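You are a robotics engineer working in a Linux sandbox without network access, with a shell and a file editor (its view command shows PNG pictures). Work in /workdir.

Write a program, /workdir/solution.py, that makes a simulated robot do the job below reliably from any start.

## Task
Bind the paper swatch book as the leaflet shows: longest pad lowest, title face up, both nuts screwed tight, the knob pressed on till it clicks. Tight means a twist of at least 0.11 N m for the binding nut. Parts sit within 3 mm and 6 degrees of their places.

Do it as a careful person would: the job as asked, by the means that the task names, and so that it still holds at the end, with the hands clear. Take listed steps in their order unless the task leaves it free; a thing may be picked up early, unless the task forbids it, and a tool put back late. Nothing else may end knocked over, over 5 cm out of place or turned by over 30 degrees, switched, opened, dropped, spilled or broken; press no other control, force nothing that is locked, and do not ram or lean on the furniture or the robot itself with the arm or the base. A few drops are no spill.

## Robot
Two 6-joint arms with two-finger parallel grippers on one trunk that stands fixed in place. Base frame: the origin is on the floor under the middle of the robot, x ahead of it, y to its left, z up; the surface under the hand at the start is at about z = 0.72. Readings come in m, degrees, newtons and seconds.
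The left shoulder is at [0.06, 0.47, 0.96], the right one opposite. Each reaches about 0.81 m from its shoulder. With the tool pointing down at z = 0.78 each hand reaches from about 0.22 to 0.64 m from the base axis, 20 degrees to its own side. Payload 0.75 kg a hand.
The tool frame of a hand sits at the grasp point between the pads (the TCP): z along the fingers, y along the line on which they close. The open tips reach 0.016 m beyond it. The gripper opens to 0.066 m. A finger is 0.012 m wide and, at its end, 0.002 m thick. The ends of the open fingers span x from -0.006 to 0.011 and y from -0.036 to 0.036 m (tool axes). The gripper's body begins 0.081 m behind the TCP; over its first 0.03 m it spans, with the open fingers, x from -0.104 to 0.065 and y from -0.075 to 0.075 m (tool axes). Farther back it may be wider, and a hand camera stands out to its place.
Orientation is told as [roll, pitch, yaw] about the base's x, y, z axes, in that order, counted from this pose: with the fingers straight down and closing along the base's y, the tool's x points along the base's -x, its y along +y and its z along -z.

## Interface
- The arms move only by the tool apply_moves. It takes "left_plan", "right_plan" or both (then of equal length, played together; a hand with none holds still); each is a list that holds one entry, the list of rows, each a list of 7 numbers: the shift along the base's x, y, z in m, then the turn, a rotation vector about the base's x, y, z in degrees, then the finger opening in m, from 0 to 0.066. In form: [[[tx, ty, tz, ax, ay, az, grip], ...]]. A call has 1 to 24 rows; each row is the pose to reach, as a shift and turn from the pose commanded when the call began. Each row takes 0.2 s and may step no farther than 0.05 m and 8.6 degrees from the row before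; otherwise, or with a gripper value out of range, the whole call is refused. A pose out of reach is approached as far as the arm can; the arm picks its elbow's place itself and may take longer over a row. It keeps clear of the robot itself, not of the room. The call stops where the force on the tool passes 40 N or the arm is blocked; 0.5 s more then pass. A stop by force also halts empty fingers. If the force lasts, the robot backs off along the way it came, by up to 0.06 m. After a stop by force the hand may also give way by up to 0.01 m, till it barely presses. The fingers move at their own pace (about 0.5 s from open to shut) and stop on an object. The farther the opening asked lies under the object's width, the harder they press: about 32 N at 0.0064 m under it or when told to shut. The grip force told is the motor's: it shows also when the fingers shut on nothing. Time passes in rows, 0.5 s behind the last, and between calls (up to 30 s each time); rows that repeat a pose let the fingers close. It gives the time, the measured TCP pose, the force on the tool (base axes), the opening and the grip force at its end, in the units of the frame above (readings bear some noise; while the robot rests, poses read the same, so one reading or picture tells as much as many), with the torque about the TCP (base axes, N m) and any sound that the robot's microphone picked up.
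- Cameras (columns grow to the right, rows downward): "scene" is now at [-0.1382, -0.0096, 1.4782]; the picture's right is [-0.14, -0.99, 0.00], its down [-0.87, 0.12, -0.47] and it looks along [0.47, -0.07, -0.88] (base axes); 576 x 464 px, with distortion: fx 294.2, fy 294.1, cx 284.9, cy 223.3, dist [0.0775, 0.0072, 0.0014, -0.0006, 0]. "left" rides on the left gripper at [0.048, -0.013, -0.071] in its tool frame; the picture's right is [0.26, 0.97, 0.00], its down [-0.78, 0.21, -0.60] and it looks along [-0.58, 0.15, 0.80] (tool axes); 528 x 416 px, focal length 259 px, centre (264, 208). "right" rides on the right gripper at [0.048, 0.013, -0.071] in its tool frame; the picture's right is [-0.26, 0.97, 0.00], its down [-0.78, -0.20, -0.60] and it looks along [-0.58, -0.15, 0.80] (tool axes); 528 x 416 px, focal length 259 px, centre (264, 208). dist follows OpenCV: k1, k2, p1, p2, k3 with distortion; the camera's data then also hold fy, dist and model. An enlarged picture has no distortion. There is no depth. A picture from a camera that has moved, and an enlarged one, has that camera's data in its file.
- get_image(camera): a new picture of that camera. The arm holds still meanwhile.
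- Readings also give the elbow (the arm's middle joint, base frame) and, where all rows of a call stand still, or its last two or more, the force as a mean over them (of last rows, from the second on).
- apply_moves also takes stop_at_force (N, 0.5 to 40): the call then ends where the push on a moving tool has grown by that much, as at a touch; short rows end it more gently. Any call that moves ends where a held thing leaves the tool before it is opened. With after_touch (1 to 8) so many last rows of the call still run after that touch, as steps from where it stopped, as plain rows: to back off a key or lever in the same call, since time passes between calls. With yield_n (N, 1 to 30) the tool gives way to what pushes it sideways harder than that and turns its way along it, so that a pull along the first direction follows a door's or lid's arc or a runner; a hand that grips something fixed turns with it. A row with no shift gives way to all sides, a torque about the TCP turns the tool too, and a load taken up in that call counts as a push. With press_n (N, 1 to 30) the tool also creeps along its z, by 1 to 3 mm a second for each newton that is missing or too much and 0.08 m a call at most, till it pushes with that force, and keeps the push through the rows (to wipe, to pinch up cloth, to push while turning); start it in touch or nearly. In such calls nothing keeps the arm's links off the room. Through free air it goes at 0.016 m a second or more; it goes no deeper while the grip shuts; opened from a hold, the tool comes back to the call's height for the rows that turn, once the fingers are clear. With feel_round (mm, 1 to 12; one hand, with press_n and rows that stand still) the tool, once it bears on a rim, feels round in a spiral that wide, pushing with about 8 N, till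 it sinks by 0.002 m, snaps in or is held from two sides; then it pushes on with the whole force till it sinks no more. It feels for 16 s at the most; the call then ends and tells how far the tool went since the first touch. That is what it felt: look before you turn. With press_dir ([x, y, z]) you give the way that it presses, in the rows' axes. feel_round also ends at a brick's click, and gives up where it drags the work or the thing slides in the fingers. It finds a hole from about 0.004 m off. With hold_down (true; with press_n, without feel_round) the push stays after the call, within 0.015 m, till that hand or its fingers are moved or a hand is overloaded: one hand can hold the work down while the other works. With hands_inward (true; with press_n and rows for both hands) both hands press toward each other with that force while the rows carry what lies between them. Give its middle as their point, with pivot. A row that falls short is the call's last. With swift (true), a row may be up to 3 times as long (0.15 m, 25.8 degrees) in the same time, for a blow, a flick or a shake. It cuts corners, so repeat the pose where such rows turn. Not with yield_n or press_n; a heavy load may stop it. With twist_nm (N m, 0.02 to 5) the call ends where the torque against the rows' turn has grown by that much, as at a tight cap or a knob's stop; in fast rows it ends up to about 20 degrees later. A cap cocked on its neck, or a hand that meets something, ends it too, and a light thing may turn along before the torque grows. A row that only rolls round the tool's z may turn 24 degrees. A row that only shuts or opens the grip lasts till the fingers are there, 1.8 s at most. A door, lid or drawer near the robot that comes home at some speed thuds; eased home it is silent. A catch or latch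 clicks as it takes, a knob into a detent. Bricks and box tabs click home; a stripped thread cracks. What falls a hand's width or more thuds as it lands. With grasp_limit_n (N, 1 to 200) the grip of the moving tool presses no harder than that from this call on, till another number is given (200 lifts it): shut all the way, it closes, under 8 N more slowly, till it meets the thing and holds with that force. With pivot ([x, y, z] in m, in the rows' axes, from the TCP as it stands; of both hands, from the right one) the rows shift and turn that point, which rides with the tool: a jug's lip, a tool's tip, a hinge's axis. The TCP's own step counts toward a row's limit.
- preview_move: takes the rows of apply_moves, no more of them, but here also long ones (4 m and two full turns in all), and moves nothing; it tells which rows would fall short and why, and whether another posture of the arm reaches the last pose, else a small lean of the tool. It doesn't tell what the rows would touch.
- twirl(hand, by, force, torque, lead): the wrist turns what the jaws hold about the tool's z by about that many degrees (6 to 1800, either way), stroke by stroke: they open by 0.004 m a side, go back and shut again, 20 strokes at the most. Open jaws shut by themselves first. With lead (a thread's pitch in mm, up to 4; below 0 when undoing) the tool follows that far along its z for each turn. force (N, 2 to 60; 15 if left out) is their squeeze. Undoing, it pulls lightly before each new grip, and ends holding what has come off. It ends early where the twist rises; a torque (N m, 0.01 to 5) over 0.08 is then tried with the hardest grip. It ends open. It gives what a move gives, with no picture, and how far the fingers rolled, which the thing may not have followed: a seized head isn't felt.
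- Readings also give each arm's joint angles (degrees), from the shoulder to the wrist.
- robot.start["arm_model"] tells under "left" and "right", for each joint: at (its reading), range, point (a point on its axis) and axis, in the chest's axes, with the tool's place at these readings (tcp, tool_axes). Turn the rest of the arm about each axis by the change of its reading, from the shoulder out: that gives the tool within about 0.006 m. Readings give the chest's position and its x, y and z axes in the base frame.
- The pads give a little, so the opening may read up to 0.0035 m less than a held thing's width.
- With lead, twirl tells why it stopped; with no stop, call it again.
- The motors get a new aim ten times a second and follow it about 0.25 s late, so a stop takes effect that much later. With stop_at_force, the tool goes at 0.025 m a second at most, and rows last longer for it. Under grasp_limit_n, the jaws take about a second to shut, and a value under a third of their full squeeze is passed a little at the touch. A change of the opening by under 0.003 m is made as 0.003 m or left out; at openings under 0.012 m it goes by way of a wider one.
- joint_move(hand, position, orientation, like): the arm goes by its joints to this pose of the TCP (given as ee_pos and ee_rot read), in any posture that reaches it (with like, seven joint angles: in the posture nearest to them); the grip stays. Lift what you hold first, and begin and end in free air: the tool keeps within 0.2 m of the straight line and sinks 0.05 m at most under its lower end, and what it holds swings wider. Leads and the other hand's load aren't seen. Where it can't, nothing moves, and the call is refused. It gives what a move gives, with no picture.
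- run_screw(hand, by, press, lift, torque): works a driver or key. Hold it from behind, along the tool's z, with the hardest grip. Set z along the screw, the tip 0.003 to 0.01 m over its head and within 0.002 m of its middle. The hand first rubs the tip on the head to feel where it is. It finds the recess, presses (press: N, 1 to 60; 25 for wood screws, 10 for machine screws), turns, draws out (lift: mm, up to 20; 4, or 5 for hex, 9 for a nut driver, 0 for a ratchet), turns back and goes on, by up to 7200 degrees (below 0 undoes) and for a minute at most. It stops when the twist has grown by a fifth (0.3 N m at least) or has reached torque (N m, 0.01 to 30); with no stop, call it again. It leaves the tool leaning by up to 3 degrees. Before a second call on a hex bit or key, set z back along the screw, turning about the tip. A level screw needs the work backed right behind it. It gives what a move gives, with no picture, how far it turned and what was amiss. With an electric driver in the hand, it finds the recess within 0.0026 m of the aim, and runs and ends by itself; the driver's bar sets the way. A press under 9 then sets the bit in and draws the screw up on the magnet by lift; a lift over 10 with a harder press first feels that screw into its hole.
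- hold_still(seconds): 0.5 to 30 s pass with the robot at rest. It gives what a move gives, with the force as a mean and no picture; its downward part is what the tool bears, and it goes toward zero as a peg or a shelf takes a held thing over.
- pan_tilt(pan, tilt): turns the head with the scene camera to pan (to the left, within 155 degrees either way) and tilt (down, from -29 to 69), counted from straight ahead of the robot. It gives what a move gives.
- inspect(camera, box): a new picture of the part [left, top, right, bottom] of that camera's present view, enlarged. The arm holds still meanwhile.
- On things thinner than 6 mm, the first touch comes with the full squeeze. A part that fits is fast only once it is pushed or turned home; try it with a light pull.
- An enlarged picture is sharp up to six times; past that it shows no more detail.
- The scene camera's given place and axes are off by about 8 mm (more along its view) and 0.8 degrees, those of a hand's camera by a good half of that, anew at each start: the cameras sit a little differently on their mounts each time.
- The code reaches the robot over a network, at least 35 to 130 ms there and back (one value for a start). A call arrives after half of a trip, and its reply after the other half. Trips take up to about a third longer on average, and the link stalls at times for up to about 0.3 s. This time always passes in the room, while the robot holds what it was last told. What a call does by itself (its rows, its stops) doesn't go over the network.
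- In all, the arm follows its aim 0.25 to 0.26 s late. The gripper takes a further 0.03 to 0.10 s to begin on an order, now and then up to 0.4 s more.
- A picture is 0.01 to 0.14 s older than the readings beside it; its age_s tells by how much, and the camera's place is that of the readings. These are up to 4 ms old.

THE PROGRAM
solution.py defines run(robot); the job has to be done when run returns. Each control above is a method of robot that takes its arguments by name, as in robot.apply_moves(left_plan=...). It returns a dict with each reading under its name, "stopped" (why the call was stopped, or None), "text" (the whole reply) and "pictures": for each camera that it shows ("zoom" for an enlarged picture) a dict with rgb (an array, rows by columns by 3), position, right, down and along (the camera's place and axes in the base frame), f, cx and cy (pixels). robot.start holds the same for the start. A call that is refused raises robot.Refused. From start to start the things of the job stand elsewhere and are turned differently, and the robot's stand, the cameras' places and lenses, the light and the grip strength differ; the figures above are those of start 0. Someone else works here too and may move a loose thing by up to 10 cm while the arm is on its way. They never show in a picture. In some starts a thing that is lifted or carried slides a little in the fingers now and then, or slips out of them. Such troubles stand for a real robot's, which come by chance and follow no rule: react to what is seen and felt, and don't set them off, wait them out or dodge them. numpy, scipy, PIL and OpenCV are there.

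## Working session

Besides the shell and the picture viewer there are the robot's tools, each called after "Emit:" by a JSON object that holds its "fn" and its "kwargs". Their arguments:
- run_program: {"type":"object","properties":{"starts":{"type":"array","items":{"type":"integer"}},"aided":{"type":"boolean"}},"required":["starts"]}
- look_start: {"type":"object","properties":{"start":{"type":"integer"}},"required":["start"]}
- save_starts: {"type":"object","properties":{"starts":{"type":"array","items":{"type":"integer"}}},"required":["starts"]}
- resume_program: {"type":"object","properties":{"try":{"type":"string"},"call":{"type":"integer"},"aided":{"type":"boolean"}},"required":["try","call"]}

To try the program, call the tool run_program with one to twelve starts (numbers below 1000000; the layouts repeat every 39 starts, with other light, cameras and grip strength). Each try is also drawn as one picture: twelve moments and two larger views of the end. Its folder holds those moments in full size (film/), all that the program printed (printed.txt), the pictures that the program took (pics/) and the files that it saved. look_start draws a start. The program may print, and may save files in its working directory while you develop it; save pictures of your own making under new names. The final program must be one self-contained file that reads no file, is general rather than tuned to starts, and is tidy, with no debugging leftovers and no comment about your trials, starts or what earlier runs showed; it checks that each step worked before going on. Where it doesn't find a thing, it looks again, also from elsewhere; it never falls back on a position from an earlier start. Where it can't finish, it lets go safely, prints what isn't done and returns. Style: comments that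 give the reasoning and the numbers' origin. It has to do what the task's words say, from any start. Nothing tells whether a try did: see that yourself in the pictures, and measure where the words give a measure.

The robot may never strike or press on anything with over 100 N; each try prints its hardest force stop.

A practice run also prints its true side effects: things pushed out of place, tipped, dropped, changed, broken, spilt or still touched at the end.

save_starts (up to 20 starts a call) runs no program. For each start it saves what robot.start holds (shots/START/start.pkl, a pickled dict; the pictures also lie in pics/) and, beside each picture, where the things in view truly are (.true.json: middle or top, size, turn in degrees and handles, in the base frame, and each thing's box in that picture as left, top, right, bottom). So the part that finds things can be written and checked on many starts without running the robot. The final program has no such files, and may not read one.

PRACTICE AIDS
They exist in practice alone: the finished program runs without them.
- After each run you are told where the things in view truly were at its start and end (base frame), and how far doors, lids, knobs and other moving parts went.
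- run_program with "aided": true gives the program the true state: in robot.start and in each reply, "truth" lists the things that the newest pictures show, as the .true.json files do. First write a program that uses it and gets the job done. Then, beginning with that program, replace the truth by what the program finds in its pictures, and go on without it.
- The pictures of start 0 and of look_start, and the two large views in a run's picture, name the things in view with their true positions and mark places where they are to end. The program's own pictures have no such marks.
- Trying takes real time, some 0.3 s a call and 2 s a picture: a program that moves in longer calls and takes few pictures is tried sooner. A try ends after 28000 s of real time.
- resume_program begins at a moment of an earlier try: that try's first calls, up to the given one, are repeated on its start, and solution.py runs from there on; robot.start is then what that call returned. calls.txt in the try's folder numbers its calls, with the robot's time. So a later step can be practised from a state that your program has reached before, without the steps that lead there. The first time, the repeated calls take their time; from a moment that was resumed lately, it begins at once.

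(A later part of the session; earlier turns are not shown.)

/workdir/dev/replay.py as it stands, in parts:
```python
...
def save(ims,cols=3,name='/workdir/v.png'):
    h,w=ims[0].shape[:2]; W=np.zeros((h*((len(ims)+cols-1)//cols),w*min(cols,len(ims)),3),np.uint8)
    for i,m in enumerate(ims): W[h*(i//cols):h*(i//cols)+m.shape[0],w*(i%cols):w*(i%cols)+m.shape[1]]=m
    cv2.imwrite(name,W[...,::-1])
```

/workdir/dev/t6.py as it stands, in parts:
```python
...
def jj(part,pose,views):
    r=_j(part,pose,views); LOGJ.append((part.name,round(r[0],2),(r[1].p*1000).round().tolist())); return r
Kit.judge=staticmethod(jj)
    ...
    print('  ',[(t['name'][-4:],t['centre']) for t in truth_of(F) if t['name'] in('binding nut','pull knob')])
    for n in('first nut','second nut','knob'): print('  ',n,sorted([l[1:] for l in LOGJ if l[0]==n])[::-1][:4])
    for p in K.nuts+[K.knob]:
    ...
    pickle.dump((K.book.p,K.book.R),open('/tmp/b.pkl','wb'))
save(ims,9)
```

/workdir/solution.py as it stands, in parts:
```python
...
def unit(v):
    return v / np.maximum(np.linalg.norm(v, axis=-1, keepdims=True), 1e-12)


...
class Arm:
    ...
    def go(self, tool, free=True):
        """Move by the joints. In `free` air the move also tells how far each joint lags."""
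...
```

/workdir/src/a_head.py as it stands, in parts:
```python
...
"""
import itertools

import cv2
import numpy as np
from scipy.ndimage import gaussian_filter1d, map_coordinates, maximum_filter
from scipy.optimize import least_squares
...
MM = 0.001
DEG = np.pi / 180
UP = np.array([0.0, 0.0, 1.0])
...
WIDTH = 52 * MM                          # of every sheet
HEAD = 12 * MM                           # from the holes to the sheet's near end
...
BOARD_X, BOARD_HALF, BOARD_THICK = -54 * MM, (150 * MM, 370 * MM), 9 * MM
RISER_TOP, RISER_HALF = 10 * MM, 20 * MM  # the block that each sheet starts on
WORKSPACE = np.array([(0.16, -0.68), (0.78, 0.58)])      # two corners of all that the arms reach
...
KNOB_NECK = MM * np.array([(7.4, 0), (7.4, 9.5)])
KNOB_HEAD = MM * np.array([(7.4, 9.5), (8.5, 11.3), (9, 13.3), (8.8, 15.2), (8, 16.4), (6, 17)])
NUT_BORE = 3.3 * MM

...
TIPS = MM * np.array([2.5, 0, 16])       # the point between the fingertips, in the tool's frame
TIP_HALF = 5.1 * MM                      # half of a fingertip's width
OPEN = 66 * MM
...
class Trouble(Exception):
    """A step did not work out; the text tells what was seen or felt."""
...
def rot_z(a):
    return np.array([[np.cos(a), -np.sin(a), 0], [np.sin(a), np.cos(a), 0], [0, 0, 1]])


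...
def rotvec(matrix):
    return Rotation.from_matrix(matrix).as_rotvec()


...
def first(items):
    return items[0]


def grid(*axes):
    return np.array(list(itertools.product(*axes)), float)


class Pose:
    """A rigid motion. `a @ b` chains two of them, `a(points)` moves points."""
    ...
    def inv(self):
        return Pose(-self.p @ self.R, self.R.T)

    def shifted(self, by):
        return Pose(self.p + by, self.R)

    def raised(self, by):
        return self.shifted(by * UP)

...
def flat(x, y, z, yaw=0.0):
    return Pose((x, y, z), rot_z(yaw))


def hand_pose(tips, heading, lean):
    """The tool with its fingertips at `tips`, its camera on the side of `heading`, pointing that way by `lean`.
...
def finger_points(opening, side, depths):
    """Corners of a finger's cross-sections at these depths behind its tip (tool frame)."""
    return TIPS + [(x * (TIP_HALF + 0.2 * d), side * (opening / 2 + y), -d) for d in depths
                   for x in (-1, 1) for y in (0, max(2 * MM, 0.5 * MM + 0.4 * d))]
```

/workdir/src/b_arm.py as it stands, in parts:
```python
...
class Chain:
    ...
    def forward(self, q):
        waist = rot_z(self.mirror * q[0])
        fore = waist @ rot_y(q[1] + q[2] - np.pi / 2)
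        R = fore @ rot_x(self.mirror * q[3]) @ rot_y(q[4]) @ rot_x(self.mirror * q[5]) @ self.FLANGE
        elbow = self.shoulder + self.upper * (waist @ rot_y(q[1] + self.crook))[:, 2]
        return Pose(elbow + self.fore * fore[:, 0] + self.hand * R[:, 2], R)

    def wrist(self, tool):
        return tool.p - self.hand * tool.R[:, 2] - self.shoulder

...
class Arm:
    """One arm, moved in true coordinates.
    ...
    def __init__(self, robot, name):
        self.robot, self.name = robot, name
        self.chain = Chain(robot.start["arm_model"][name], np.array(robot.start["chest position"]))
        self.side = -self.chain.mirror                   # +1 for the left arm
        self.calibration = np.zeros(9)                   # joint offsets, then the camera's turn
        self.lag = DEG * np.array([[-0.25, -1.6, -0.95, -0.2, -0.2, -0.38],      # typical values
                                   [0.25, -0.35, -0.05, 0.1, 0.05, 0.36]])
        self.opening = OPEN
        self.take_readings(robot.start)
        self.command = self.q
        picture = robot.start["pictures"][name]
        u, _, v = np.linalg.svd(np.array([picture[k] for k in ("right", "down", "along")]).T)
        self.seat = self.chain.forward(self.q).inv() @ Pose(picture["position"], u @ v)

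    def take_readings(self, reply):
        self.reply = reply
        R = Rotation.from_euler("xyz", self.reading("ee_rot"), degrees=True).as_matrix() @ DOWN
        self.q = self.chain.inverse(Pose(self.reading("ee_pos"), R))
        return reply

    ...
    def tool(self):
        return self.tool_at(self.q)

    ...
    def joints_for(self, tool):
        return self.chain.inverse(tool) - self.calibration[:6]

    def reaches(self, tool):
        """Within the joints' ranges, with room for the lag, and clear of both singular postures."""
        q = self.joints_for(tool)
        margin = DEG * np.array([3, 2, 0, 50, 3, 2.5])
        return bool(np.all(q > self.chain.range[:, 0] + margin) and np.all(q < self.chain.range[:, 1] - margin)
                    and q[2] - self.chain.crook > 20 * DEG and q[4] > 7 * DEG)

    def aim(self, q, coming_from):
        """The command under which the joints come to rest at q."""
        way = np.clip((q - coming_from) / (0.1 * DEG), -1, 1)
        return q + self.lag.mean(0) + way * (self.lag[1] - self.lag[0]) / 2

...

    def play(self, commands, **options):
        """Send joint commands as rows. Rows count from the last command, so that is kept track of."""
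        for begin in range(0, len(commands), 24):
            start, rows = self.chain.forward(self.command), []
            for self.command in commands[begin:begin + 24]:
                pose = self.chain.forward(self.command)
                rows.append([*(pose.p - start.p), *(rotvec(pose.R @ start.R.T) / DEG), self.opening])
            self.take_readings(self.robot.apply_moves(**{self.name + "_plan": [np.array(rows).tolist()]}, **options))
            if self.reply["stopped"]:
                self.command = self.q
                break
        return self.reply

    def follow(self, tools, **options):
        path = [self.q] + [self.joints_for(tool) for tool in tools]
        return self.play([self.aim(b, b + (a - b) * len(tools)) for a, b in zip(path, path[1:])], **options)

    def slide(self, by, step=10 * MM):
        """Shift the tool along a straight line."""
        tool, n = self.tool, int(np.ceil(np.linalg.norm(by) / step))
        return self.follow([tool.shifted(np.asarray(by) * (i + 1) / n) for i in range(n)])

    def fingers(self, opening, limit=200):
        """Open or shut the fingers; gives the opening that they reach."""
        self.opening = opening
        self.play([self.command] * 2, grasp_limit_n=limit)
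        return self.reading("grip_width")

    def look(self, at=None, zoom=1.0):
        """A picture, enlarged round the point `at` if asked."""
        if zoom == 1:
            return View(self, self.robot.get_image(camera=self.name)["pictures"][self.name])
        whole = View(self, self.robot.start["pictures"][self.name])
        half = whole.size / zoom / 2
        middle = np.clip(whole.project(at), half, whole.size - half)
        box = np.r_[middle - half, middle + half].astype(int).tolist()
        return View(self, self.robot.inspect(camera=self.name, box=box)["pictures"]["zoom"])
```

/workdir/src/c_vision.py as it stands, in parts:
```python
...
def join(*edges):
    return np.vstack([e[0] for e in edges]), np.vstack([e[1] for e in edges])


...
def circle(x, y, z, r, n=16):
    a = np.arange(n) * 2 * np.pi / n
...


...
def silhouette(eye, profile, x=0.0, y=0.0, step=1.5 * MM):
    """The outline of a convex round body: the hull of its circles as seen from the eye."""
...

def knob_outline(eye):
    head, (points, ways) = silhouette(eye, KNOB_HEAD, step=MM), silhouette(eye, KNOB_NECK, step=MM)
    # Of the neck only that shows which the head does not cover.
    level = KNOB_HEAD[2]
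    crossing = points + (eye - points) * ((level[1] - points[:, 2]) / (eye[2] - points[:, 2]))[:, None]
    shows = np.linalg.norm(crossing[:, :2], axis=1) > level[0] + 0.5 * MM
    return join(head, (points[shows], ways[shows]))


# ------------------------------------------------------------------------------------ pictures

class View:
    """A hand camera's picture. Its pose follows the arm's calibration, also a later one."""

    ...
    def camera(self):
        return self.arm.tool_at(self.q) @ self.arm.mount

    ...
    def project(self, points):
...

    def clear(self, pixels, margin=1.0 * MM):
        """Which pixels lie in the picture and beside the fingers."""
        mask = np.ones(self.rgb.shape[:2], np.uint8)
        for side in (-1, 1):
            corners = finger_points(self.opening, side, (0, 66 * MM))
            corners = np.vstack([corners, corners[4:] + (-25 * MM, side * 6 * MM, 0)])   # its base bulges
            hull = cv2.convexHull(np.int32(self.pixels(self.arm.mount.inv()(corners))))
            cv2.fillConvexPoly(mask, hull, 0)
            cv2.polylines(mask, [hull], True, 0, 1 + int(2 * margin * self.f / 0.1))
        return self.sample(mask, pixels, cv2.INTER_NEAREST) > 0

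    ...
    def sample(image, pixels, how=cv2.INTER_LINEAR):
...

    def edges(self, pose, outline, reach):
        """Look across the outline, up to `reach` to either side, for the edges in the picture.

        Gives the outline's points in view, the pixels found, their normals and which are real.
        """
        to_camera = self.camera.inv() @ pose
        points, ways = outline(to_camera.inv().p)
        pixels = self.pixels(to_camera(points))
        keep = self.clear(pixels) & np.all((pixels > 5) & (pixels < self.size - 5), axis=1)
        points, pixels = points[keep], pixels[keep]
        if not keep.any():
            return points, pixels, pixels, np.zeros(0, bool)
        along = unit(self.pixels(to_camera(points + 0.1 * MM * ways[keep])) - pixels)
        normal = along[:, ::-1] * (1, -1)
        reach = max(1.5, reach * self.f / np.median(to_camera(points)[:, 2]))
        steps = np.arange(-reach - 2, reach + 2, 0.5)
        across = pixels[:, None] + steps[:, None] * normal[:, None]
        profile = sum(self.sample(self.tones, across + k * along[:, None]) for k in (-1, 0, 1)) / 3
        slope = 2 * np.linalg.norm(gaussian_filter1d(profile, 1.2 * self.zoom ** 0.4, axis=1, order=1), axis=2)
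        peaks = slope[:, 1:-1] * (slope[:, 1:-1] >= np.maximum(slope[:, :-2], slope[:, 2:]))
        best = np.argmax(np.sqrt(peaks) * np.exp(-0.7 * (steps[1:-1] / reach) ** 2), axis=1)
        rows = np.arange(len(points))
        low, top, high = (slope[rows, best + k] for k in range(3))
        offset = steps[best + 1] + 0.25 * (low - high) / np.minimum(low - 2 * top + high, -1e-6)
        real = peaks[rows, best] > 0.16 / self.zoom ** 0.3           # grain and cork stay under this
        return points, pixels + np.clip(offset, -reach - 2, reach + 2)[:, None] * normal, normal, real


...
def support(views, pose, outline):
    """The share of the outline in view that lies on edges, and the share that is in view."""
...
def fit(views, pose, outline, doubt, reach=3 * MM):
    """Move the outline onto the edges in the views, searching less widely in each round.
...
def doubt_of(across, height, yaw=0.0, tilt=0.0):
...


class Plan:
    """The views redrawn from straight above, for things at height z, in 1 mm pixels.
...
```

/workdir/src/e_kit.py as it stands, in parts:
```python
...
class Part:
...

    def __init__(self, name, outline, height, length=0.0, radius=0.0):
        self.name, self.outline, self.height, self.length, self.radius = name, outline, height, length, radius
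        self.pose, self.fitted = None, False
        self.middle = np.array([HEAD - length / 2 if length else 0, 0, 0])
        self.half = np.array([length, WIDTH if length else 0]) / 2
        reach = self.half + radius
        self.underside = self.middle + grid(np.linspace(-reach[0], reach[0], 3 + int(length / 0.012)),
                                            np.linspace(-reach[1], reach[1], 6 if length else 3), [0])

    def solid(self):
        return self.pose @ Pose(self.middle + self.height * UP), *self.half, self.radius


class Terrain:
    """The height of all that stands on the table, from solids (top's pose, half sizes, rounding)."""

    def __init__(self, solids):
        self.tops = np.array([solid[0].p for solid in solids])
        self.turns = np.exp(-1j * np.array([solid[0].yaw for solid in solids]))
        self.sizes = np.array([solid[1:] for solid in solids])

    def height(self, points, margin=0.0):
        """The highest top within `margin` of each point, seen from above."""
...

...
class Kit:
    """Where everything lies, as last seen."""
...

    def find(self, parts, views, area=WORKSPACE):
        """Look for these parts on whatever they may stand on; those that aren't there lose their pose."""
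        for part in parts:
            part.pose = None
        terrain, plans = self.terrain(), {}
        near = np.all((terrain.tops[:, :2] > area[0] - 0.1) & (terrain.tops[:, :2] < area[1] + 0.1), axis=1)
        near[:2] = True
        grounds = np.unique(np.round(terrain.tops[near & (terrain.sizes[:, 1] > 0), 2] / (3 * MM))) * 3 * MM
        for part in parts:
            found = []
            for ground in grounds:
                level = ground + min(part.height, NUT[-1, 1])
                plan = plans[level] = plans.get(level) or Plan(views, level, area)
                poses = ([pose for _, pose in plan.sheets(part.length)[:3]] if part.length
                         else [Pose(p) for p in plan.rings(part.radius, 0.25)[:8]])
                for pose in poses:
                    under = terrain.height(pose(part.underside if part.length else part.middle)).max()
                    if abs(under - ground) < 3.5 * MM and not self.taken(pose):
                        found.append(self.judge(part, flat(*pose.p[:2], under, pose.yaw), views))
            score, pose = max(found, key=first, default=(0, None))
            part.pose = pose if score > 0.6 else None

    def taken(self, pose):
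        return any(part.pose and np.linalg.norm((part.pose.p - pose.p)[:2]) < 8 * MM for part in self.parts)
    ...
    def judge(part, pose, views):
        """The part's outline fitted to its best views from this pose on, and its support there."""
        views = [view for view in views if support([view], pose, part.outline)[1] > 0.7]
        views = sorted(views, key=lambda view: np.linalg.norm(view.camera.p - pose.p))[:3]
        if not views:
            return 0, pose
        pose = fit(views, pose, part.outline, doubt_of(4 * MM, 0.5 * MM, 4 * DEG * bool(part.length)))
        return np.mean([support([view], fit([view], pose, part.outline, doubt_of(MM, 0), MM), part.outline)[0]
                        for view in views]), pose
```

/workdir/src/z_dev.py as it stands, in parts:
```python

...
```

View /workdir/v.png

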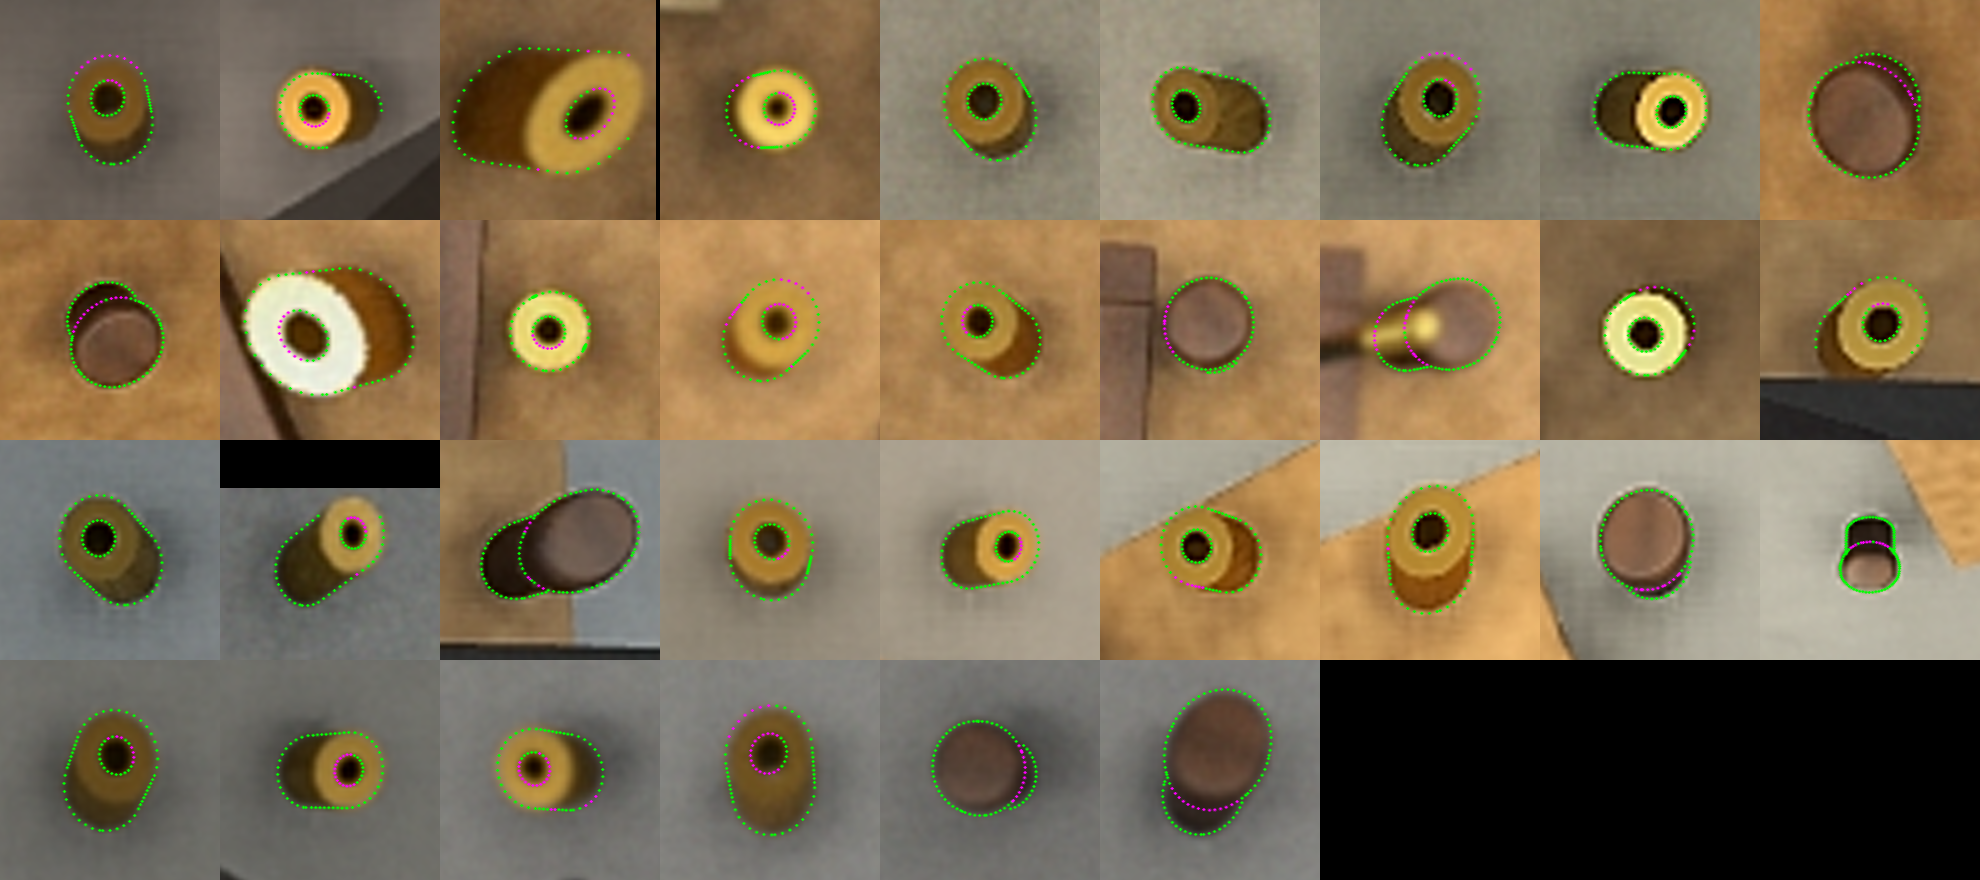

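```bash
cd /workdir && python3 - <<'E'
s=open('src/c_vision.py').read()
a=s.index('def knob_outline'); b=s.index('# ------------------------------------------------------------------------------------ pictures')
s=s[:a]+'''def knob_outline(eye):
    def beside(edges, radius, height):
        """Those edges that, seen from the eye, do not lie across this circle."""
        points, ways = edges
        crossing = points + (eye - points) * ((height - points[:, 2]) / (eye[2] - points[:, 2]))[:, None]
        shows = np.linalg.norm(crossing[:, :2], axis=1) > radius + 0.5 * MM
        return points[shows], ways[shows]

    return join(beside(silhouette(eye, KNOB_HEAD, step=MM), *KNOB_NECK[0]),
                beside(silhouette(eye, KNOB_NECK, step=MM), *KNOB_HEAD[2]))


'''+s[b:]
s=s.replace('''    def edges(self, pose, outline, reach):''','''    def colour(self, points):
        return np.median(self.sample(self.rgb, self.project(points)), axis=0) + 1.0

    def edges(self, pose, outline, reach):''')
open('src/c_vision.py','w').write(s)
s=open('src/a_head.py').read()
s=s.replace("NUT_BORE = 3.3 * MM","NUT_BORE = 3.05 * MM")
open('src/a_head.py','w').write(s)
s=open('dev/t6.py').read()
s=s.replace("LOGJ.append((part.name,round(r[0],2),(r[1].p*1000).round().tolist()))","vs=sorted([v for v in views if support([v],r[1],part.outline)[1]>.7],key=lambda v:np.linalg.norm(v.camera.p-r[1].p))[:3]; col=[(v.colour(r[1](circle(0,0,part.height,.0055)[0])),v.colour(r[1](circle(0,0,part.height,.001)[0]))) for v in vs]; LOGJ.append((part.name,round(r[0],2),(r[1].p*1000).round().tolist(),' '.join('%d,%d,%d/%.1f'%(*a,a.sum()/b.sum()) for a,b in col)))")
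s=s.replace("for n in('first nut','second nut','knob'): print('  ',n,sorted([l[1:] for l in LOGJ if l[0]==n])[::-1][:4])","for n in('first nut','knob'): [print('  ',n,*l) for l in sorted([l[1:] for l in LOGJ if l[0]==n])[::-1][:3 if n!='knob' else 2]]")
s=s.replace("save(ims,9)","save([np.dstack([np.uint8(np.clip(Plan(V,.74).weight*100,0,255))[::-1,::-1]]*3)],1)")
open('dev/t6.py','w').write(s)
E
python3 dev/t6.py 018_start11 018_start5 018_start20 018_start22 018_start26 018_start17 | sed 's/np.float64//g' | grep -v centre
```

```text
018_start11 11 book [ 466.32 -177.46  730.66] -0.3556730583960086 ((0.7615445859872612), 0.45606390704429917) ((0.6432337434094904), 0.33628841607565013) 15 14
   [(' nut', [0.483, 0.026, 0.735]), (' nut', [0.584, -0.072, 0.726]), ('knob', [0.483, -0.525, 0.737])]
   first nut 0.92 [586.0, -76.0, 722.0] 117,81,32/3.7 242,179,78/10.3 209,166,81/4.1
   first nut 0.83 [485.0, 23.0, 731.0] 191,150,64/10.5 240,199,92/4.9 248,190,85/9.2
   first nut 0.35 [711.0, 150.0, 722.0] 126,96,69/0.9 70,70,62/1.8
   knob 0.59 [755.0, 77.0, 722.0] 101,83,58/1.1 118,101,74/1.1
   knob 0.52 [764.0, 84.0, 722.0] 96,75,44/1.1
018_start5 11 book [456.51 -72.89 728.41] 0.4095897142409404 ((0.745814307458143), 0.35784313725490197) ((0.6163873370577281), 0.3173758865248227) 14 15
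   [(' nut', [0.593, 0.043, 0.726]), (' nut', [0.65, -0.186, 0.726]), ('knob', [0.41, -0.275, 0.737])]
   first nut 1.0 [643.0, -183.0, 720.0] 147,105,37/3.0 134,99,40/7.7 143,108,47/13.0
   first nut 0.99 [583.0, 45.0, 719.0] 136,100,35/5.4 231,189,84/12.0 138,100,38/7.1
   first nut 0.59 [405.0, -272.0, 729.0] 117,85,61/1.1 112,77,54/1.1 128,95,69/1.0
   knob 1.0 [403.0, -273.0, 729.0] 119,84,61/1.1 112,78,53/1.1 133,98,72/1.1
   knob 0.58 [693.0, 236.0, 720.0] 98,96,88/1.0 95,92,86/1.0 90,89,82/1.0
018_start20 11 book [515.23 -20.26 733.08] 1.2346083682602007 ((0.5514592933947773), 0.3545751633986928) ((0.6296296296296297), 0.19148936170212766) 14 16
   [(' nut', [0.45, -0.079, 0.735]), (' nut', [0.553, 0.039, 0.735]), ('knob', [0.521, -0.076, 0.737])]
   first nut 0.96 [452.0, -76.0, 733.0] 233,236,211/5.2 234,215,116/9.4 207,172,77/5.0
   first nut 0.88 [554.0, 45.0, 733.0] 201,156,68/3.8 171,134,57/6.0 208,208,163/10.7
   first nut 0.72 [523.0, -72.0, 735.0] 131,99,78/1.1 145,110,86/1.1 113,83,65/1.1
   knob 0.89 [523.0, -72.0, 732.0] 132,99,78/1.1 144,110,83/1.1 115,84,65/1.1
   knob 0.46 [187.0, 80.0, 725.0] 25,29,31/0.9 21,20,22/1.0 111,94,67/1.0
018_start22 11 book [ 511.23 -127.74  730.86] -0.270863830210842 ((0.6765604539502401), 0.41594045025417575) ((0.7476635514018691), 0.2529550827423168) 15 14
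   [(' nut', [0.679, -0.139, 0.726]), (' nut', [0.539, -0.193, 0.735]), ('knob', [0.49, -0.485, 0.737])]
   first nut 0.95 [536.0, -196.0, 731.0] 229,224,138/11.2 176,144,62/5.8 165,135,59/7.5
   first nut 0.94 [676.0, -144.0, 723.0] 103,81,33/6.9 180,147,76/15.6
   first nut 0.51 [439.0, -453.0, 745.0] 76,163,164/1.0
   knob 1.0 [485.0, -487.0, 731.0] 110,91,78/1.1
   knob 0.56 [686.0, 57.0, 723.0] 35,35,41/1.1 36,38,39/1.1
018_start26 11 book [521.32 -24.16 729.71] 0.37468867937687045 ((0.719910514541387), 0.4057734204793028) ((0.7415929203539823), 0.3304093567251462) 15 14
   [(' nut', [0.645, 0.239, 0.726]), (' nut', [0.597, -0.308, 0.735]), ('knob', [0.592, -0.417, 0.728])]
   first nut 1.0 [652.0, 240.0, 719.0] 166,121,45/2.8 204,154,67/13.7 159,116,48/7.5
   first nut 0.97 [605.0, -307.0, 730.0] 173,133,51/4.1 184,139,52/4.9 126,97,50/4.5
   first nut 0.56 [601.0, -417.0, 720.0] 142,101,76/1.1 149,115,89/1.0 148,124,104/1.0
   knob 0.82 [600.0, -416.0, 720.0] 142,102,76/1.1 147,120,97/1.0 195,178,158/1.1
   knob 0.6 [771.0, 267.0, 722.0] 135,120,115/0.8 122,111,103/0.8
018_start17 11 book [460.87 -79.01 728.95] -0.4851633735270513 ((0.5577096483318305), 0.40268700072621644) ((0.5601436265709157), 0.32919621749408984) 13 14
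   [(' nut', [0.612, -0.105, 0.726]), (' nut', [0.605, 0.066, 0.726]), ('knob', [0.61, -0.164, 0.728])]
   first nut 0.89 [603.0, 61.0, 719.0] 99,74,29/6.0 155,122,53/11.6 117,91,41/5.9
   first nut 0.76 [608.0, -111.0, 720.0] 176,139,64/5.3 110,83,36/3.6 112,86,40/4.1
   first nut 0.66 [606.0, -169.0, 722.0] 87,65,54/1.0 94,67,50/1.1 97,68,52/1.1
   knob 1.0 [605.0, -169.0, 720.0] 87,65,54/1.0 92,65,50/1.1 95,67,51/1.1
   knob 0.51 [751.0, 73.0, 720.0] 95,73,40/0.9
```

View /workdir/v.png

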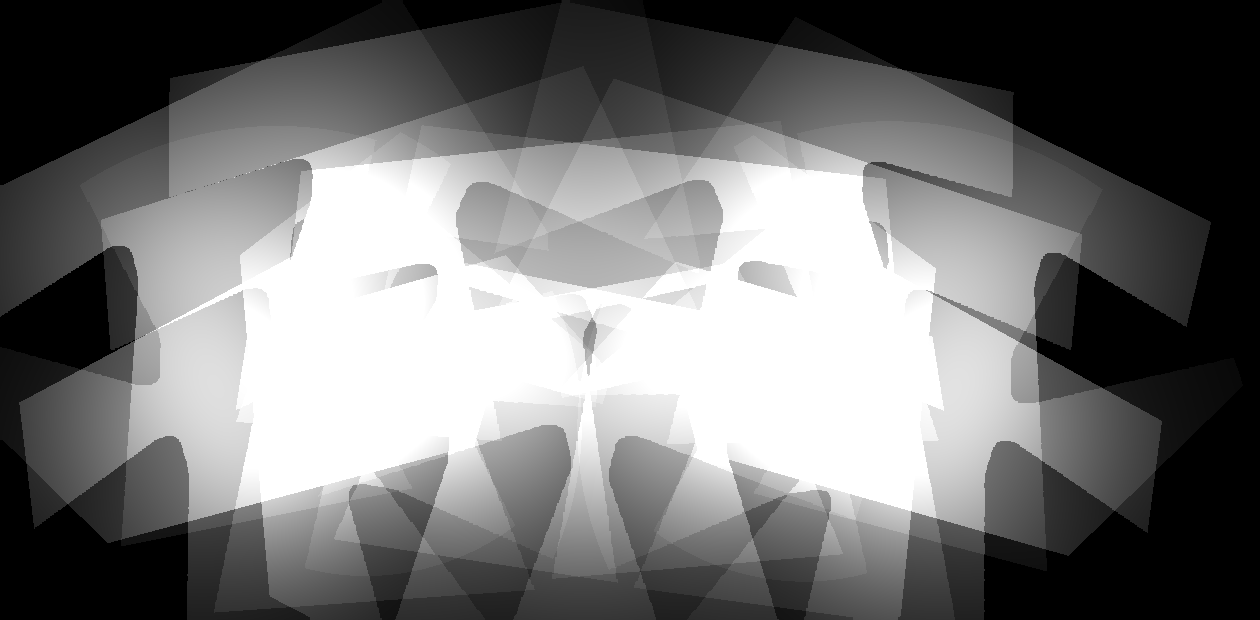

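```bash
cd /workdir && python3 - <<'E'
s=open('src/a_head.py').read()
s=s.replace("for x in (-1, 1) for y in (0, max","for x in (-1, 0, 1) for y in (0, max")
s=s.replace("import itertools\n","import itertools\nfrom collections import namedtuple\n")
s=s.replace("gaussian_filter1d, map_coordinates, maximum_filter","gaussian_filter1d, map_coordinates, maximum_filter")
open('src/a_head.py','w').write(s)
s=open('src/c_vision.py').read()
s=s.replace("corners[4:]","corners[6:]")
open('src/c_vision.py','w').write(s)

s=open('src/b_arm.py').read()
s=s.replace('''        self.opening = OPEN
''','''        self.opening = OPEN
        self.part = self.held = None                     # what it holds, and that in the tool's frame
''')
s=s.replace('''        q = self.joints_for(tool)
        margin''','''        if np.linalg.norm(self.chain.wrist(tool)) > self.chain.upper + self.chain.fore:
            return False
        q = self.joints_for(tool)
        margin''')
a=s.index('    def play(self'); b=s.index('    def fingers(')
s=s[:a]+'''    def play(self, commands, **options):
        """Send joint commands as rows. Rows count from the last command, so that is kept track of."""
        steps = []
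        for a, b in zip([self.command] + commands, commands):
            change = self.chain.forward(a).inv() @ self.chain.forward(b)
            n = 1 + int(max(np.linalg.norm(change.p) / (42 * MM), np.linalg.norm(rotvec(change.R)) / (8 * DEG)))
            steps += [a + (b - a) * (i + 1) / n for i in range(n)]
        for begin in range(0, len(steps), 24):
            start, rows = self.chain.forward(self.command), []
            for self.command in steps[begin:begin + 24]:
                pose = self.chain.forward(self.command)
                rows.append([*(pose.p - start.p), *(rotvec(pose.R @ start.R.T) / DEG), self.opening])
            self.take_readings(self.robot.apply_moves(**{self.name + "_plan": [np.array(rows).tolist()]}, **options))
            if self.reply["stopped"]:
                self.command = self.q
                break
        return self.reply

    def follow(self, tools, **options):
        path = [self.q] + [self.joints_for(tool) for tool in tools]
        return self.play([self.aim(b, b + (a - b) * len(tools)) for a, b in zip(path, path[1:])], **options)

    def straight(self, goal, step=8 * MM, **options):
        """Shift the tool along a straight line; gives how far above the goal it stays."""
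        way = goal.p - self.tool.p
        n = 1 + int(np.linalg.norm(way) / step)
        self.follow([goal.shifted(-way * i / n) for i in reversed(range(n))], **options)
        return (self.tool(TIPS) - goal(TIPS))[2]

    def touch_down(self, tool):
        """Come down on this pose and on, till the hand stays behind: then it bears on something."""
        for deeper in MM * np.array([2.5, 4.5, 6.5, 8.5]):
            if self.straight(tool.raised(-deeper)) > 2 * MM:
                break

'''+s[b:]
open('src/b_arm.py','w').write(s)

s=open('src/e_kit.py').read()
s=s.replace('''    def __init__(self, name, outline, height, length=0.0, radius=0.0):
        self.name, self.outline, self.height, self.length, self.radius = name, outline, height, length, radius
''','''    def __init__(self, name, outline, height, length=0.0, radius=0.0):
        self.name, self.outline, self.height, self.length, self.radius = name, outline, height, length, radius
        self.width = WIDTH if length else 2 * radius
''')
s=s.replace('''        return self.pose @ Pose(self.middle + self.height * UP), *self.half, self.radius
''','''        return self.pose @ Pose(self.middle + self.height * UP), *self.half, self.radius

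    def looks_right(self, view, pose):
        """Outlines can mislead with small things: a nut has a dark bore, the knob is plain red-brown."""
        if self.length:
            return True
        rim, centre = (view.colour(pose(circle(0, 0, self.height, r)[0])) for r in (5.5 * MM, MM))
        bore = rim.sum() > 1.7 * centre.sum()
        return bore if self.outline is nut_outline else not bore and rim[0] > 1.08 * rim[1] > 1.08 * rim[2]
''')
s=s.replace('''    def find(self, parts, views, area=WORKSPACE):
        """Look for these parts on whatever they may stand on; those that aren't there lose their pose."""
        for part in parts:
            part.pose = None
        terrain, plans = self.terrain(), {}
        near = np.all((terrain.tops[:, :2] > area[0] - 0.1) & (terrain.tops[:, :2] < area[1] + 0.1), axis=1)
        near[:2] = True
        grounds = np.unique(np.round(terrain.tops[near & (terrain.sizes[:, 1] > 0), 2] / (3 * MM))) * 3 * MM
''','''    def find(self, parts, views, around=None):
        """Look for these parts: on table and board, or on anything `around` a point. Those not seen lose their pose."""
        for part in parts:
            part.pose = None
        terrain, plans = self.terrain(), {}
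        area, grounds = WORKSPACE, terrain.tops[:2, 2]
        if around is not None:
            area = around[:2] + [[-0.16], [0.16]]
            heights = terrain.height(grid(*np.linspace(*area, 33).T, [0]))
            grounds = np.unique(np.round(heights / (3 * MM))) * 3 * MM
''')
s=s.replace("part.pose = pose if score > 0.6 else None\n\n    def taken","part.pose = pose if score > 0.65 else None\n\n    def taken")
s=s.replace('''        return np.mean([support([view], fit([view], pose, part.outline, doubt_of(MM, 0), MM), part.outline)[0]
                        for view in views]), pose''','''        each = [(view, fit([view], pose, part.outline, doubt_of(MM, 0), MM)) for view in views]
        return np.median([support([view], own, part.outline)[0] * part.looks_right(view, own)
                          for view, own in each]), pose''')
open('src/e_kit.py','w').write(s)
E
cat > src/f_plan.py <<'E'


# ------------------------------------------------------------------------------------ planning

BODY = MM * grid(np.linspace(-104, 65, 9), np.linspace(-75, 75, 8), [-81])   # the gripper's underside
HOVER = 30 * MM                          # over a grip: clear of the highest loose part
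OVERLAP = 2.5 * MM                       # of the fingertips beyond a sheet's underside, where there is room
LEANS = DEG * np.array([0, 10, 15, 20, 25, 30, 35, -10])

# `pose` is the part's, turned to suit if it is round; `hold` is the tool in the part's frame.
Grip = namedtuple("Grip", "cost arm pose hold opening touch")


def finger_cloud(opening):
    return np.vstack([finger_points(opening, side, MM * np.array([0, 4, 8, 13, 20, 30, 45, 60])) for side in (-1, 1)])


def hold_of(x, heading, lean, lowest, middle):
    """The tool with its lowest corner at height `lowest` and the fingers' middle at x at height `middle`."""
    z = lowest + TIP_HALF * abs(np.sin(lean))
    return hand_pose((x + np.cos(heading) * (middle - z) * np.tan(lean), 0, z), heading, lean)


class Planner:
    """Chooses how a part is held, and where it is laid down on the way if one grip won't do."""

    def __init__(self, kit, arms, part):
        self.kit, self.arms, self.part, self.terrain = kit, arms, part, kit.terrain(without=part)
        self.turns = [0] if part.length else np.arange(-180, 180, 15) * DEG
        # Wide open leaves most room for error; less has to do beside a neighbour.
        self.openings = (OPEN, WIDTH + 8 * MM) if part.length else (part.width + 14 * MM, part.width + 7 * MM)
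        self.clouds = {opening: finger_cloud(opening) for opening in (*self.openings, part.width)}
        # The leaflet stands behind the kit, so the gripper's body goes little farther than the parts.
        self.farthest = max(kit.jig((0.18, 0, 0))[0], part.pose.p[0] + 25 * MM)

    def holds(self, final, touch):
        """Holds with their costs, cheapest first. Threading wants a hold by the holes, ferrying one at the middle."""
        part = self.part
        if not part.length:
            # The knob's head is pinched close to the fingertips: higher up they squeeze it out.
            lowest, middle = (6.5 * MM, KNOB_HEAD[2, 1]) if part is self.kit.knob else (3.5 * MM, 9 * MM)
            return sorted((((lean / DEG - 10) ** 2 / 600, hold_of(0, 0, lean, lowest, middle)) for lean in LEANS), key=first)
        best = max(-5 * MM, part.middle[0]) if final else part.middle[0]
        places = best + MM * np.array([0, -15] if final else [0, 20, -20, 40, -40])
        places = [x for x in places if abs(x - part.middle[0]) < part.length / 2 - 10 * MM]
        return sorted((((lean / DEG - (10 if touch else 20)) ** 2 / 400 + abs(x - best) / (15 * MM if final else 60 * MM)
                        + (final and heading > 0), hold_of(x, heading, lean, 0 if touch else -OVERLAP, part.height / 2))
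                       for x in places for heading in (0, np.pi) for lean in LEANS), key=first)

    def strain(self, arm, tool, opening):
        """The cost of having the tool here; infinite if it is out of reach or has no room."""
        if not (arm.reaches(tool) and arm.reaches(tool.raised(HOVER))):
            return np.inf
        body = tool(BODY)
        room = min(self.terrain.room(tool(self.clouds[width]), 3.5 * MM) for width in (opening, self.part.width))
        if room < -0.5 * MM or self.terrain.room(body, 14 * MM) < 10 * MM or body[:, 0].max() > self.farthest:
            return np.inf
        tight = self.terrain.room(tool(self.clouds[opening]), 8 * MM) < -0.5 * MM
        stretch = max(0, np.linalg.norm(arm.chain.wrist(tool)) - 0.54) / 0.04
        return stretch ** 2 + tight + 0.5 * (opening != self.openings[0]) + (arm.joints_for(tool)[4] < 20 * DEG)

    def grip(self, arm, pose, hold, touch=False):
        """The best way for this arm to hold the part like this at this pose."""
        poses = [pose @ Pose(R=rot_z(turn)) for turn in self.turns]
        return min((Grip(self.strain(arm, pose @ hold, opening), arm, pose, hold, opening, touch)
                    for pose in poses for opening in self.openings), key=first)

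    def overhangs(self):
        """Whether the fingertips can pass the part's underside, as on a riser."""
        beside = self.part.pose(grid([self.part.middle[0]], (-WIDTH / 2, WIDTH / 2), [0]))
        return not self.part.length or self.terrain.room(beside, 0) > OVERLAP

    def last_legs(self, touch):
        """For each hold that can fit the part: its cost, and the grip at the part's seat."""
        seat = self.kit.book @ self.kit.seat(self.part).raised(OVERLAP + MM)
        legs = [(cost, self.grip(arm, seat, hold)) for cost, hold in self.holds(True, touch) for arm in self.arms]
        return sorted([(cost + grip.cost, grip) for cost, grip in legs if grip.cost < np.inf], key=first)

    def best_leg(self, legs, pose, touch, bound=np.inf):
        """Of these holds the cheapest that also works at `pose`: (cost, the grip there, the leg's other grip)."""
        best = (bound, None, None)
        for cost, other in legs:
            if cost >= best[0]:
                break
            grip = self.grip(other.arm, pose, other.hold, touch)
            best = min(best, (cost + grip.cost, grip, other), key=first)
        return best

    def spots(self):
        """Poses in which the part can lie flat on the board, the more central ones first."""
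        part, board, found = self.part, self.kit.jig.p[2], []
        step = 12 * MM if part.length else 24 * MM
        middles = self.kit.jig((BOARD_X, 0, 0) + grid(*(np.arange(20 * MM - half, half - 19 * MM, step) for half in BOARD_HALF), [0]))
        for yaw in np.arange(-135, 181, 45) * DEG if part.length else [0]:
            points = middles[:, None] + (part.underside - part.middle) @ rot_z(-yaw)
            free = self.terrain.height(points, 9 * MM).max(1) < board + MM
            found += [flat(*middle, yaw) @ Pose(-part.middle) for middle in middles[free]]
        return sorted(found, key=lambda spot: abs(spot(part.middle)[1]))

    def plan(self):
        """The grip to take the part with, the grip that it is let go in, and whether that is at its seat."""
        part, touch = self.part, not self.overhangs()
        cost, take, give = self.best_leg(self.last_legs(touch), part.pose, touch)
        if take:
            return take, give, True
        firsts = [(cost, self.grip(arm, part.pose, hold, touch))
                  for cost, hold in self.holds(False, touch) for arm in self.arms]
        firsts = sorted([(cost + grip.cost, grip) for cost, grip in firsts if grip.cost < np.inf], key=first)
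        give, take = self.relay(firsts)
        return take, give, False

    def relay(self, firsts):
        """The best spot that one of the `firsts` holds can lay the part on, and from which it can be fitted."""
        lasts, best = self.last_legs(bool(self.part.length)), (np.inf, None, None)
        for spot in self.spots():
            turned = abs(np.angle(np.exp(1j * (spot.yaw - self.kit.jig.yaw)))) / 2 * bool(self.part.length)
            onward, grip, _ = self.best_leg(lasts, spot, False, best[0] - turned - min(firsts, key=first, default=best)[0])
            if grip:
                # Laid down, the fingertips stop just over the board.
                lifted = spot.raised(OVERLAP) if self.part.length else spot
                cost, give, take = self.best_leg(firsts, lifted, False, best[0] - turned - onward)
                if give:
                    best = (cost + onward + turned, give._replace(pose=flat(*spot.p, give.pose.yaw)), take)
        if best[1] is None:
            raise Trouble("no way found to bring the %s to its place" % self.part.name)
        return best[1:]
E
cat > dev/mock.py <<'E'
exec(open('/workdir/dev/replay.py').read())
import json
OFF=[(-49,222),(-53,-134),(-57,-310),(-61,310),(-65,134),(-69,-222),(113,310),(117,134),(121,-222),(126,-134),(130,222)]
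def mock(s):
    T={}
    for f in glob.glob(f'/workdir/shots/{s}/pics/*.true.json')+glob.glob(f'/workdir/shots/{s}/*.true.json'):
        d=json.load(open(f)); d=d if isinstance(d,list) else d.get('things',d)
        for t in d: T[(t['name'],tuple(t.get('centre',t.get('top',[]))))]=t
    b=[k[1] for k in T if k[0]=='posted back cover']; b=b[0] if b else (.44,-.025)
    class R: start=pickle.load(open(f'/workdir/shots/{s}/start.pkl','rb'))
    arms=[Arm(R,h) for h in('left','right')]; K=Kit(); K.jig=K.book=flat(b[0]+.074,b[1],.729)
    for p,(x,y) in zip(K.sheets,OFF): p.pose=flat(b[0]+x*MM+p.length/2-HEAD,b[1]+y*MM,.739)
    K.risers=[(s.pose @ Pose(s.middle), max(s.length / 2, RISER_HALF), RISER_HALF, 0) for s in K.sheets]
    for p,k in zip(K.nuts,[k for k in T if k[0]=='binding nut']): p.pose=flat(*k[1][:2],.729 if k[1][2]>.73 else .72)
    for k in T:
        if k[0]=='pull knob': K.knob.pose=flat(*k[1][:2],.729 if k[1][2]>.73 else .72)
    return K,arms
def gs(g):
    t=g.pose@g.hold; tip=g.hold(TIPS); return '%s(%.0f,%.0f y%.0f|x%.0f h%.0f l%.0f o%.0f c%.1f)'%(g.arm.name[0],*g.pose.p[:2]*1e3,g.pose.yaw/DEG,tip[0]*1e3,np.arctan2(g.hold.R[1,0],g.hold.R[0,0])/DEG,np.arcsin(g.hold.R[2,0])/DEG,g.opening*1e3,g.cost)
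if __name__=='__main__':
  for s in map(int,sys.argv[1:]):
    K,arms=mock(s); print(s,K.book.p)
    for p in K.parts:
        if p.pose is None: continue
        for leg in range(3):
            t0=time.time()
            try: take,give,last=Planner(K,arms,p).plan()
            except Trouble as e: print('  ',e); break
            if not last or leg or not p.length: print('  ',p.name[:6],gs(take),'->',gs(give),round(time.time()-t0,1))
            p.pose=give.pose
            if last: break
        p.pose=K.book@K.seat(p)
E
python3 dev/mock.py 1 20 11
```

```text
1 [ 0.46 -0.07  0.73]
   no way found to bring the 142 mm pad to its place
   118 mm l(376,235 y0|x-6 h0 l20 o66 c0.0) -> l(424,-4 y-90|x-6 h0 l20 o66 c0.0) 2.2
   118 mm r(424,-4 y-90|x-5 h0 l-10 o66 c0.5) -> r(464,-75 y0|x-5 h0 l-10 o66 c1.4) 0.0
   94 mm  l(538,235 y0|x-14 h0 l20 o66 c0.0) -> l(424,-4 y-90|x-14 h0 l20 o66 c0.0) 2.1
   94 mm  r(424,-4 y-90|x-5 h0 l-10 o66 c0.5) -> r(464,-75 y0|x-5 h0 l-10 o66 c1.4) 0.0
   86 mm  l(538,59 y0|x-30 h0 l25 o66 c0.0) -> l(424,-12 y-90|x-30 h0 l25 o66 c0.0) 1.9
   86 mm  r(424,-12 y-90|x-5 h0 l0 o66 c1.6) -> r(464,-75 y0|x-5 h0 l0 o66 c0.3) 0.0
   spine  l(520,147 y0|x1 h0 l20 o66 c0.0) -> l(400,7 y0|x1 h0 l20 o66 c0.0) 0.6
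   spine  r(400,7 y0|x0 h0 l15 o66 c0.1) -> r(464,-75 y0|x0 h0 l15 o66 c0.0) 0.0
   first  l(580,118 y-15|x2 h0 l30 o30 c0.0) -> l(464,-60 y-60|x2 h0 l30 o30 c0.2) 0.2
   second r(497,-80 y0|x0 h0 l0 o30 c2.2) -> r(464,-90 y60|x0 h0 l0 o30 c0.1) 0.2
   knob r(579,-269 y-15|x1 h0 l10 o32 c0.0) -> r(316,-75 y-180|x1 h0 l10 o32 c0.0) 0.3
20 [ 0.51 -0.03  0.73]
   no way found to bring the 142 mm pad to its place
   spine  l(570,197 y0|x1 h0 l15 o66 c0.0) -> l(330,57 y90|x1 h0 l15 o66 c0.0) 1.7
   spine  r(330,57 y90|x-0 h0 l25 o66 c0.0) -> r(514,-25 y0|x-0 h0 l25 o66 c0.7) 0.0
   first  r(450,-79 y60|x2 h0 l25 o30 c0.0) -> r(514,-10 y60|x2 h0 l25 o30 c0.2) 0.1
   second l(553,39 y-45|x2 h0 l35 o30 c0.0) -> l(514,-40 y-60|x2 h0 l35 o30 c0.3) 0.1
   knob r(521,-76 y60|x2 h0 l20 o32 c0.0) -> r(366,-25 y-30|x2 h0 l20 o32 c0.0) 0.3
11 [ 0.46 -0.17  0.73]
   118 mm l(376,135 y0|x-86 h0 l20 o66 c0.0) -> l(424,-92 y-90|x-86 h0 l20 o60 c0.5) 1.8
   118 mm r(424,-92 y-90|x-5 h0 l10 o66 c0.2) -> r(464,-175 y0|x-5 h0 l10 o66 c0.0) 0.0
   94 mm  l(538,135 y0|x-14 h0 l30 o66 c0.0) -> l(424,-104 y-90|x-14 h0 l30 o66 c1.0) 1.9
   94 mm  r(424,-104 y-90|x-5 h0 l10 o66 c0.1) -> r(464,-175 y0|x-5 h0 l10 o66 c0.0) 0.0
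   spine  l(520,47 y0|x1 h0 l30 o66 c0.1) -> l(412,-21 y0|x1 h0 l30 o66 c0.1) 0.7
   spine  r(412,-21 y0|x0 h0 l10 o66 c0.0) -> r(464,-175 y0|x0 h0 l10 o66 c0.0) 0.0
   first  r(483,26 y30|x2 h0 l30 o30 c0.1) -> r(464,-160 y-60|x2 h0 l30 o30 c0.0) 0.2
   no way found to bring the second nut to its place
   knob r(483,-525 y-180|x1 h0 l10 o32 c0.0) -> r(316,-175 y-180|x1 h0 l10 o32 c0.0) 0.2/workdir/src/f_plan.py:117: RuntimeWarning: invalid value encountered in scalar subtract
  onward, grip, _ = self.best_leg(lasts, spot, False, best[0] - turned - min(firsts, key=first, default=best)[0])
```

```bash
cd /workdir && ls runs/014_start0/film; python3 - <<'E'
from PIL import Image
import glob
fs=sorted(glob.glob('/workdir/runs/014_start0/film/*'))
print([Image.open(f).size for f in fs][:14])
ims=[Image.open(f).convert('RGB') for f in fs]
W=Image.new('RGB',(ims[0].width*2,ims[0].height*2))
for i,k in enumerate((3,7,9,11)): W.paste(ims[k],((i%2)*ims[0].width,(i//2)*ims[0].height))
W.save('/workdir/v.png')
E
```

```text
00_0s.png
01_6s.png
02_12s.png
03_23s.png
04_29s.png
05_34s.png
06_39s.png
07_44s.png
08_49s.png
09_60s.png
10_65s.png
11_70s.png
[(640, 400), (640, 400), (640, 400), (640, 400), (640, 400), (640, 400), (640, 400), (640, 400), (640, 400), (640, 400), (640, 400), (640, 400)]
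```

View /workdir/v.png

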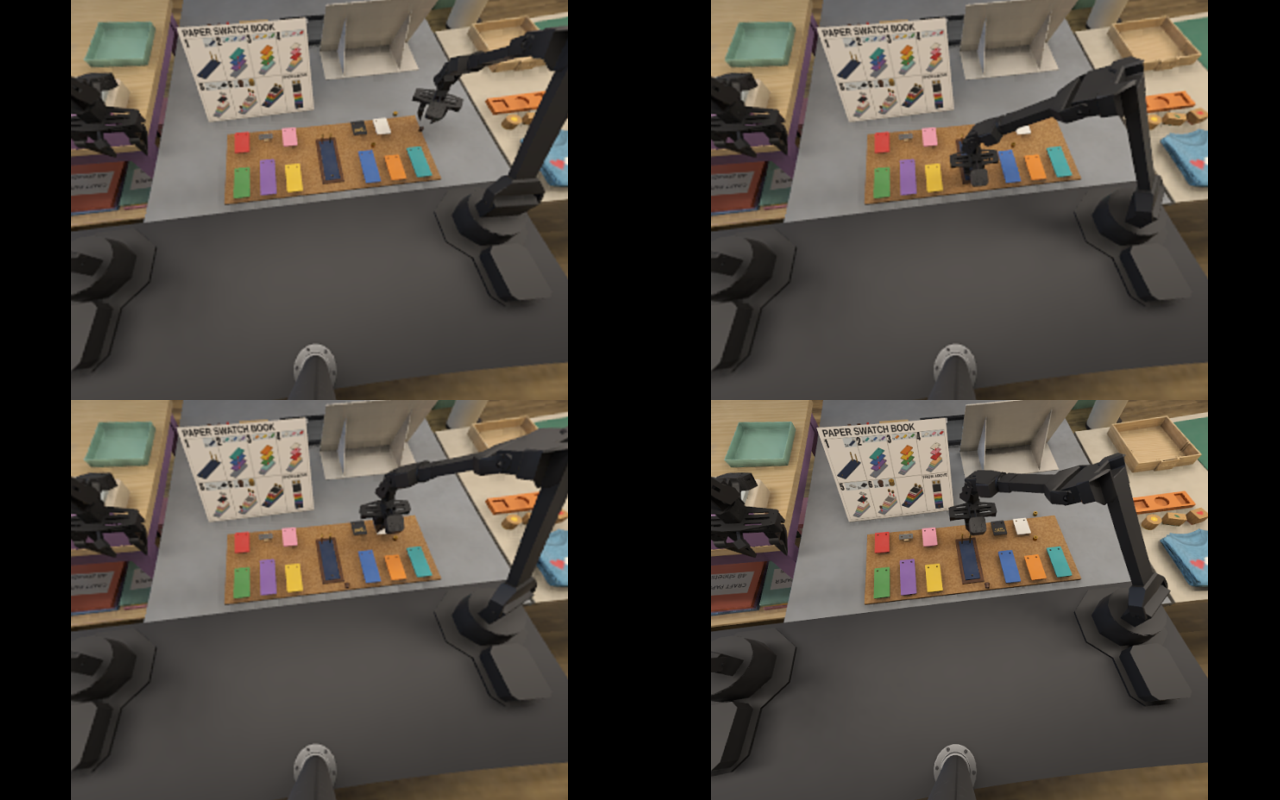

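```bash
cd /workdir && cat > build.sh <<'E'
#!/bin/sh
# ./build.sh [final | dev/file.py]
cd /workdir
if [ "$1" = final ]; then cat src/[a-y]_*.py > solution.py; else cat src/[a-y]_*.py $1 src/z_dev.py > solution.py; fi
python3 -m py_compile solution.py && wc -l solution.py
E
chmod +x build.sh; cat > dev/e10.py <<'E'
def run(robot):
    l,r=[Arm(robot,h) for h in('left','right')]
    l.go(hand_pose((.33,.42,.95),.5,.2))
    def shot(R,p):
        t=Pose(p,R); print(r.joints_for(t)/DEG); r.go(t)
        c=robot.start['pictures']['scene']; d=r.tool((0,0,-.06))-c['position']
        u=np.array([d@c['right'],d@c['down']])/(d@c['along'])*c['f']+[c['cx'],c['cy']]
        robot.inspect(camera='scene',box=np.r_[u-80,u+80].astype(int).tolist())
        print(r.tool.p,r.tool.R)
    c=robot.start['pictures']['scene']; p=np.array([.3,-.02,1.0]); y=unit(p-c['position']); z=unit(np.array([0,1,0.])-y*y[1])
    shot(np.c_[np.cross(y,z),y,z],p+z*.06)
    shot(np.c_[y,np.cross(z,y),z],p+z*.06)
    shot(np.c_[-y,np.cross(z,-y),z],p+z*.06)
E
./build.sh dev/e10.py
```

```text
991 solution.py
```

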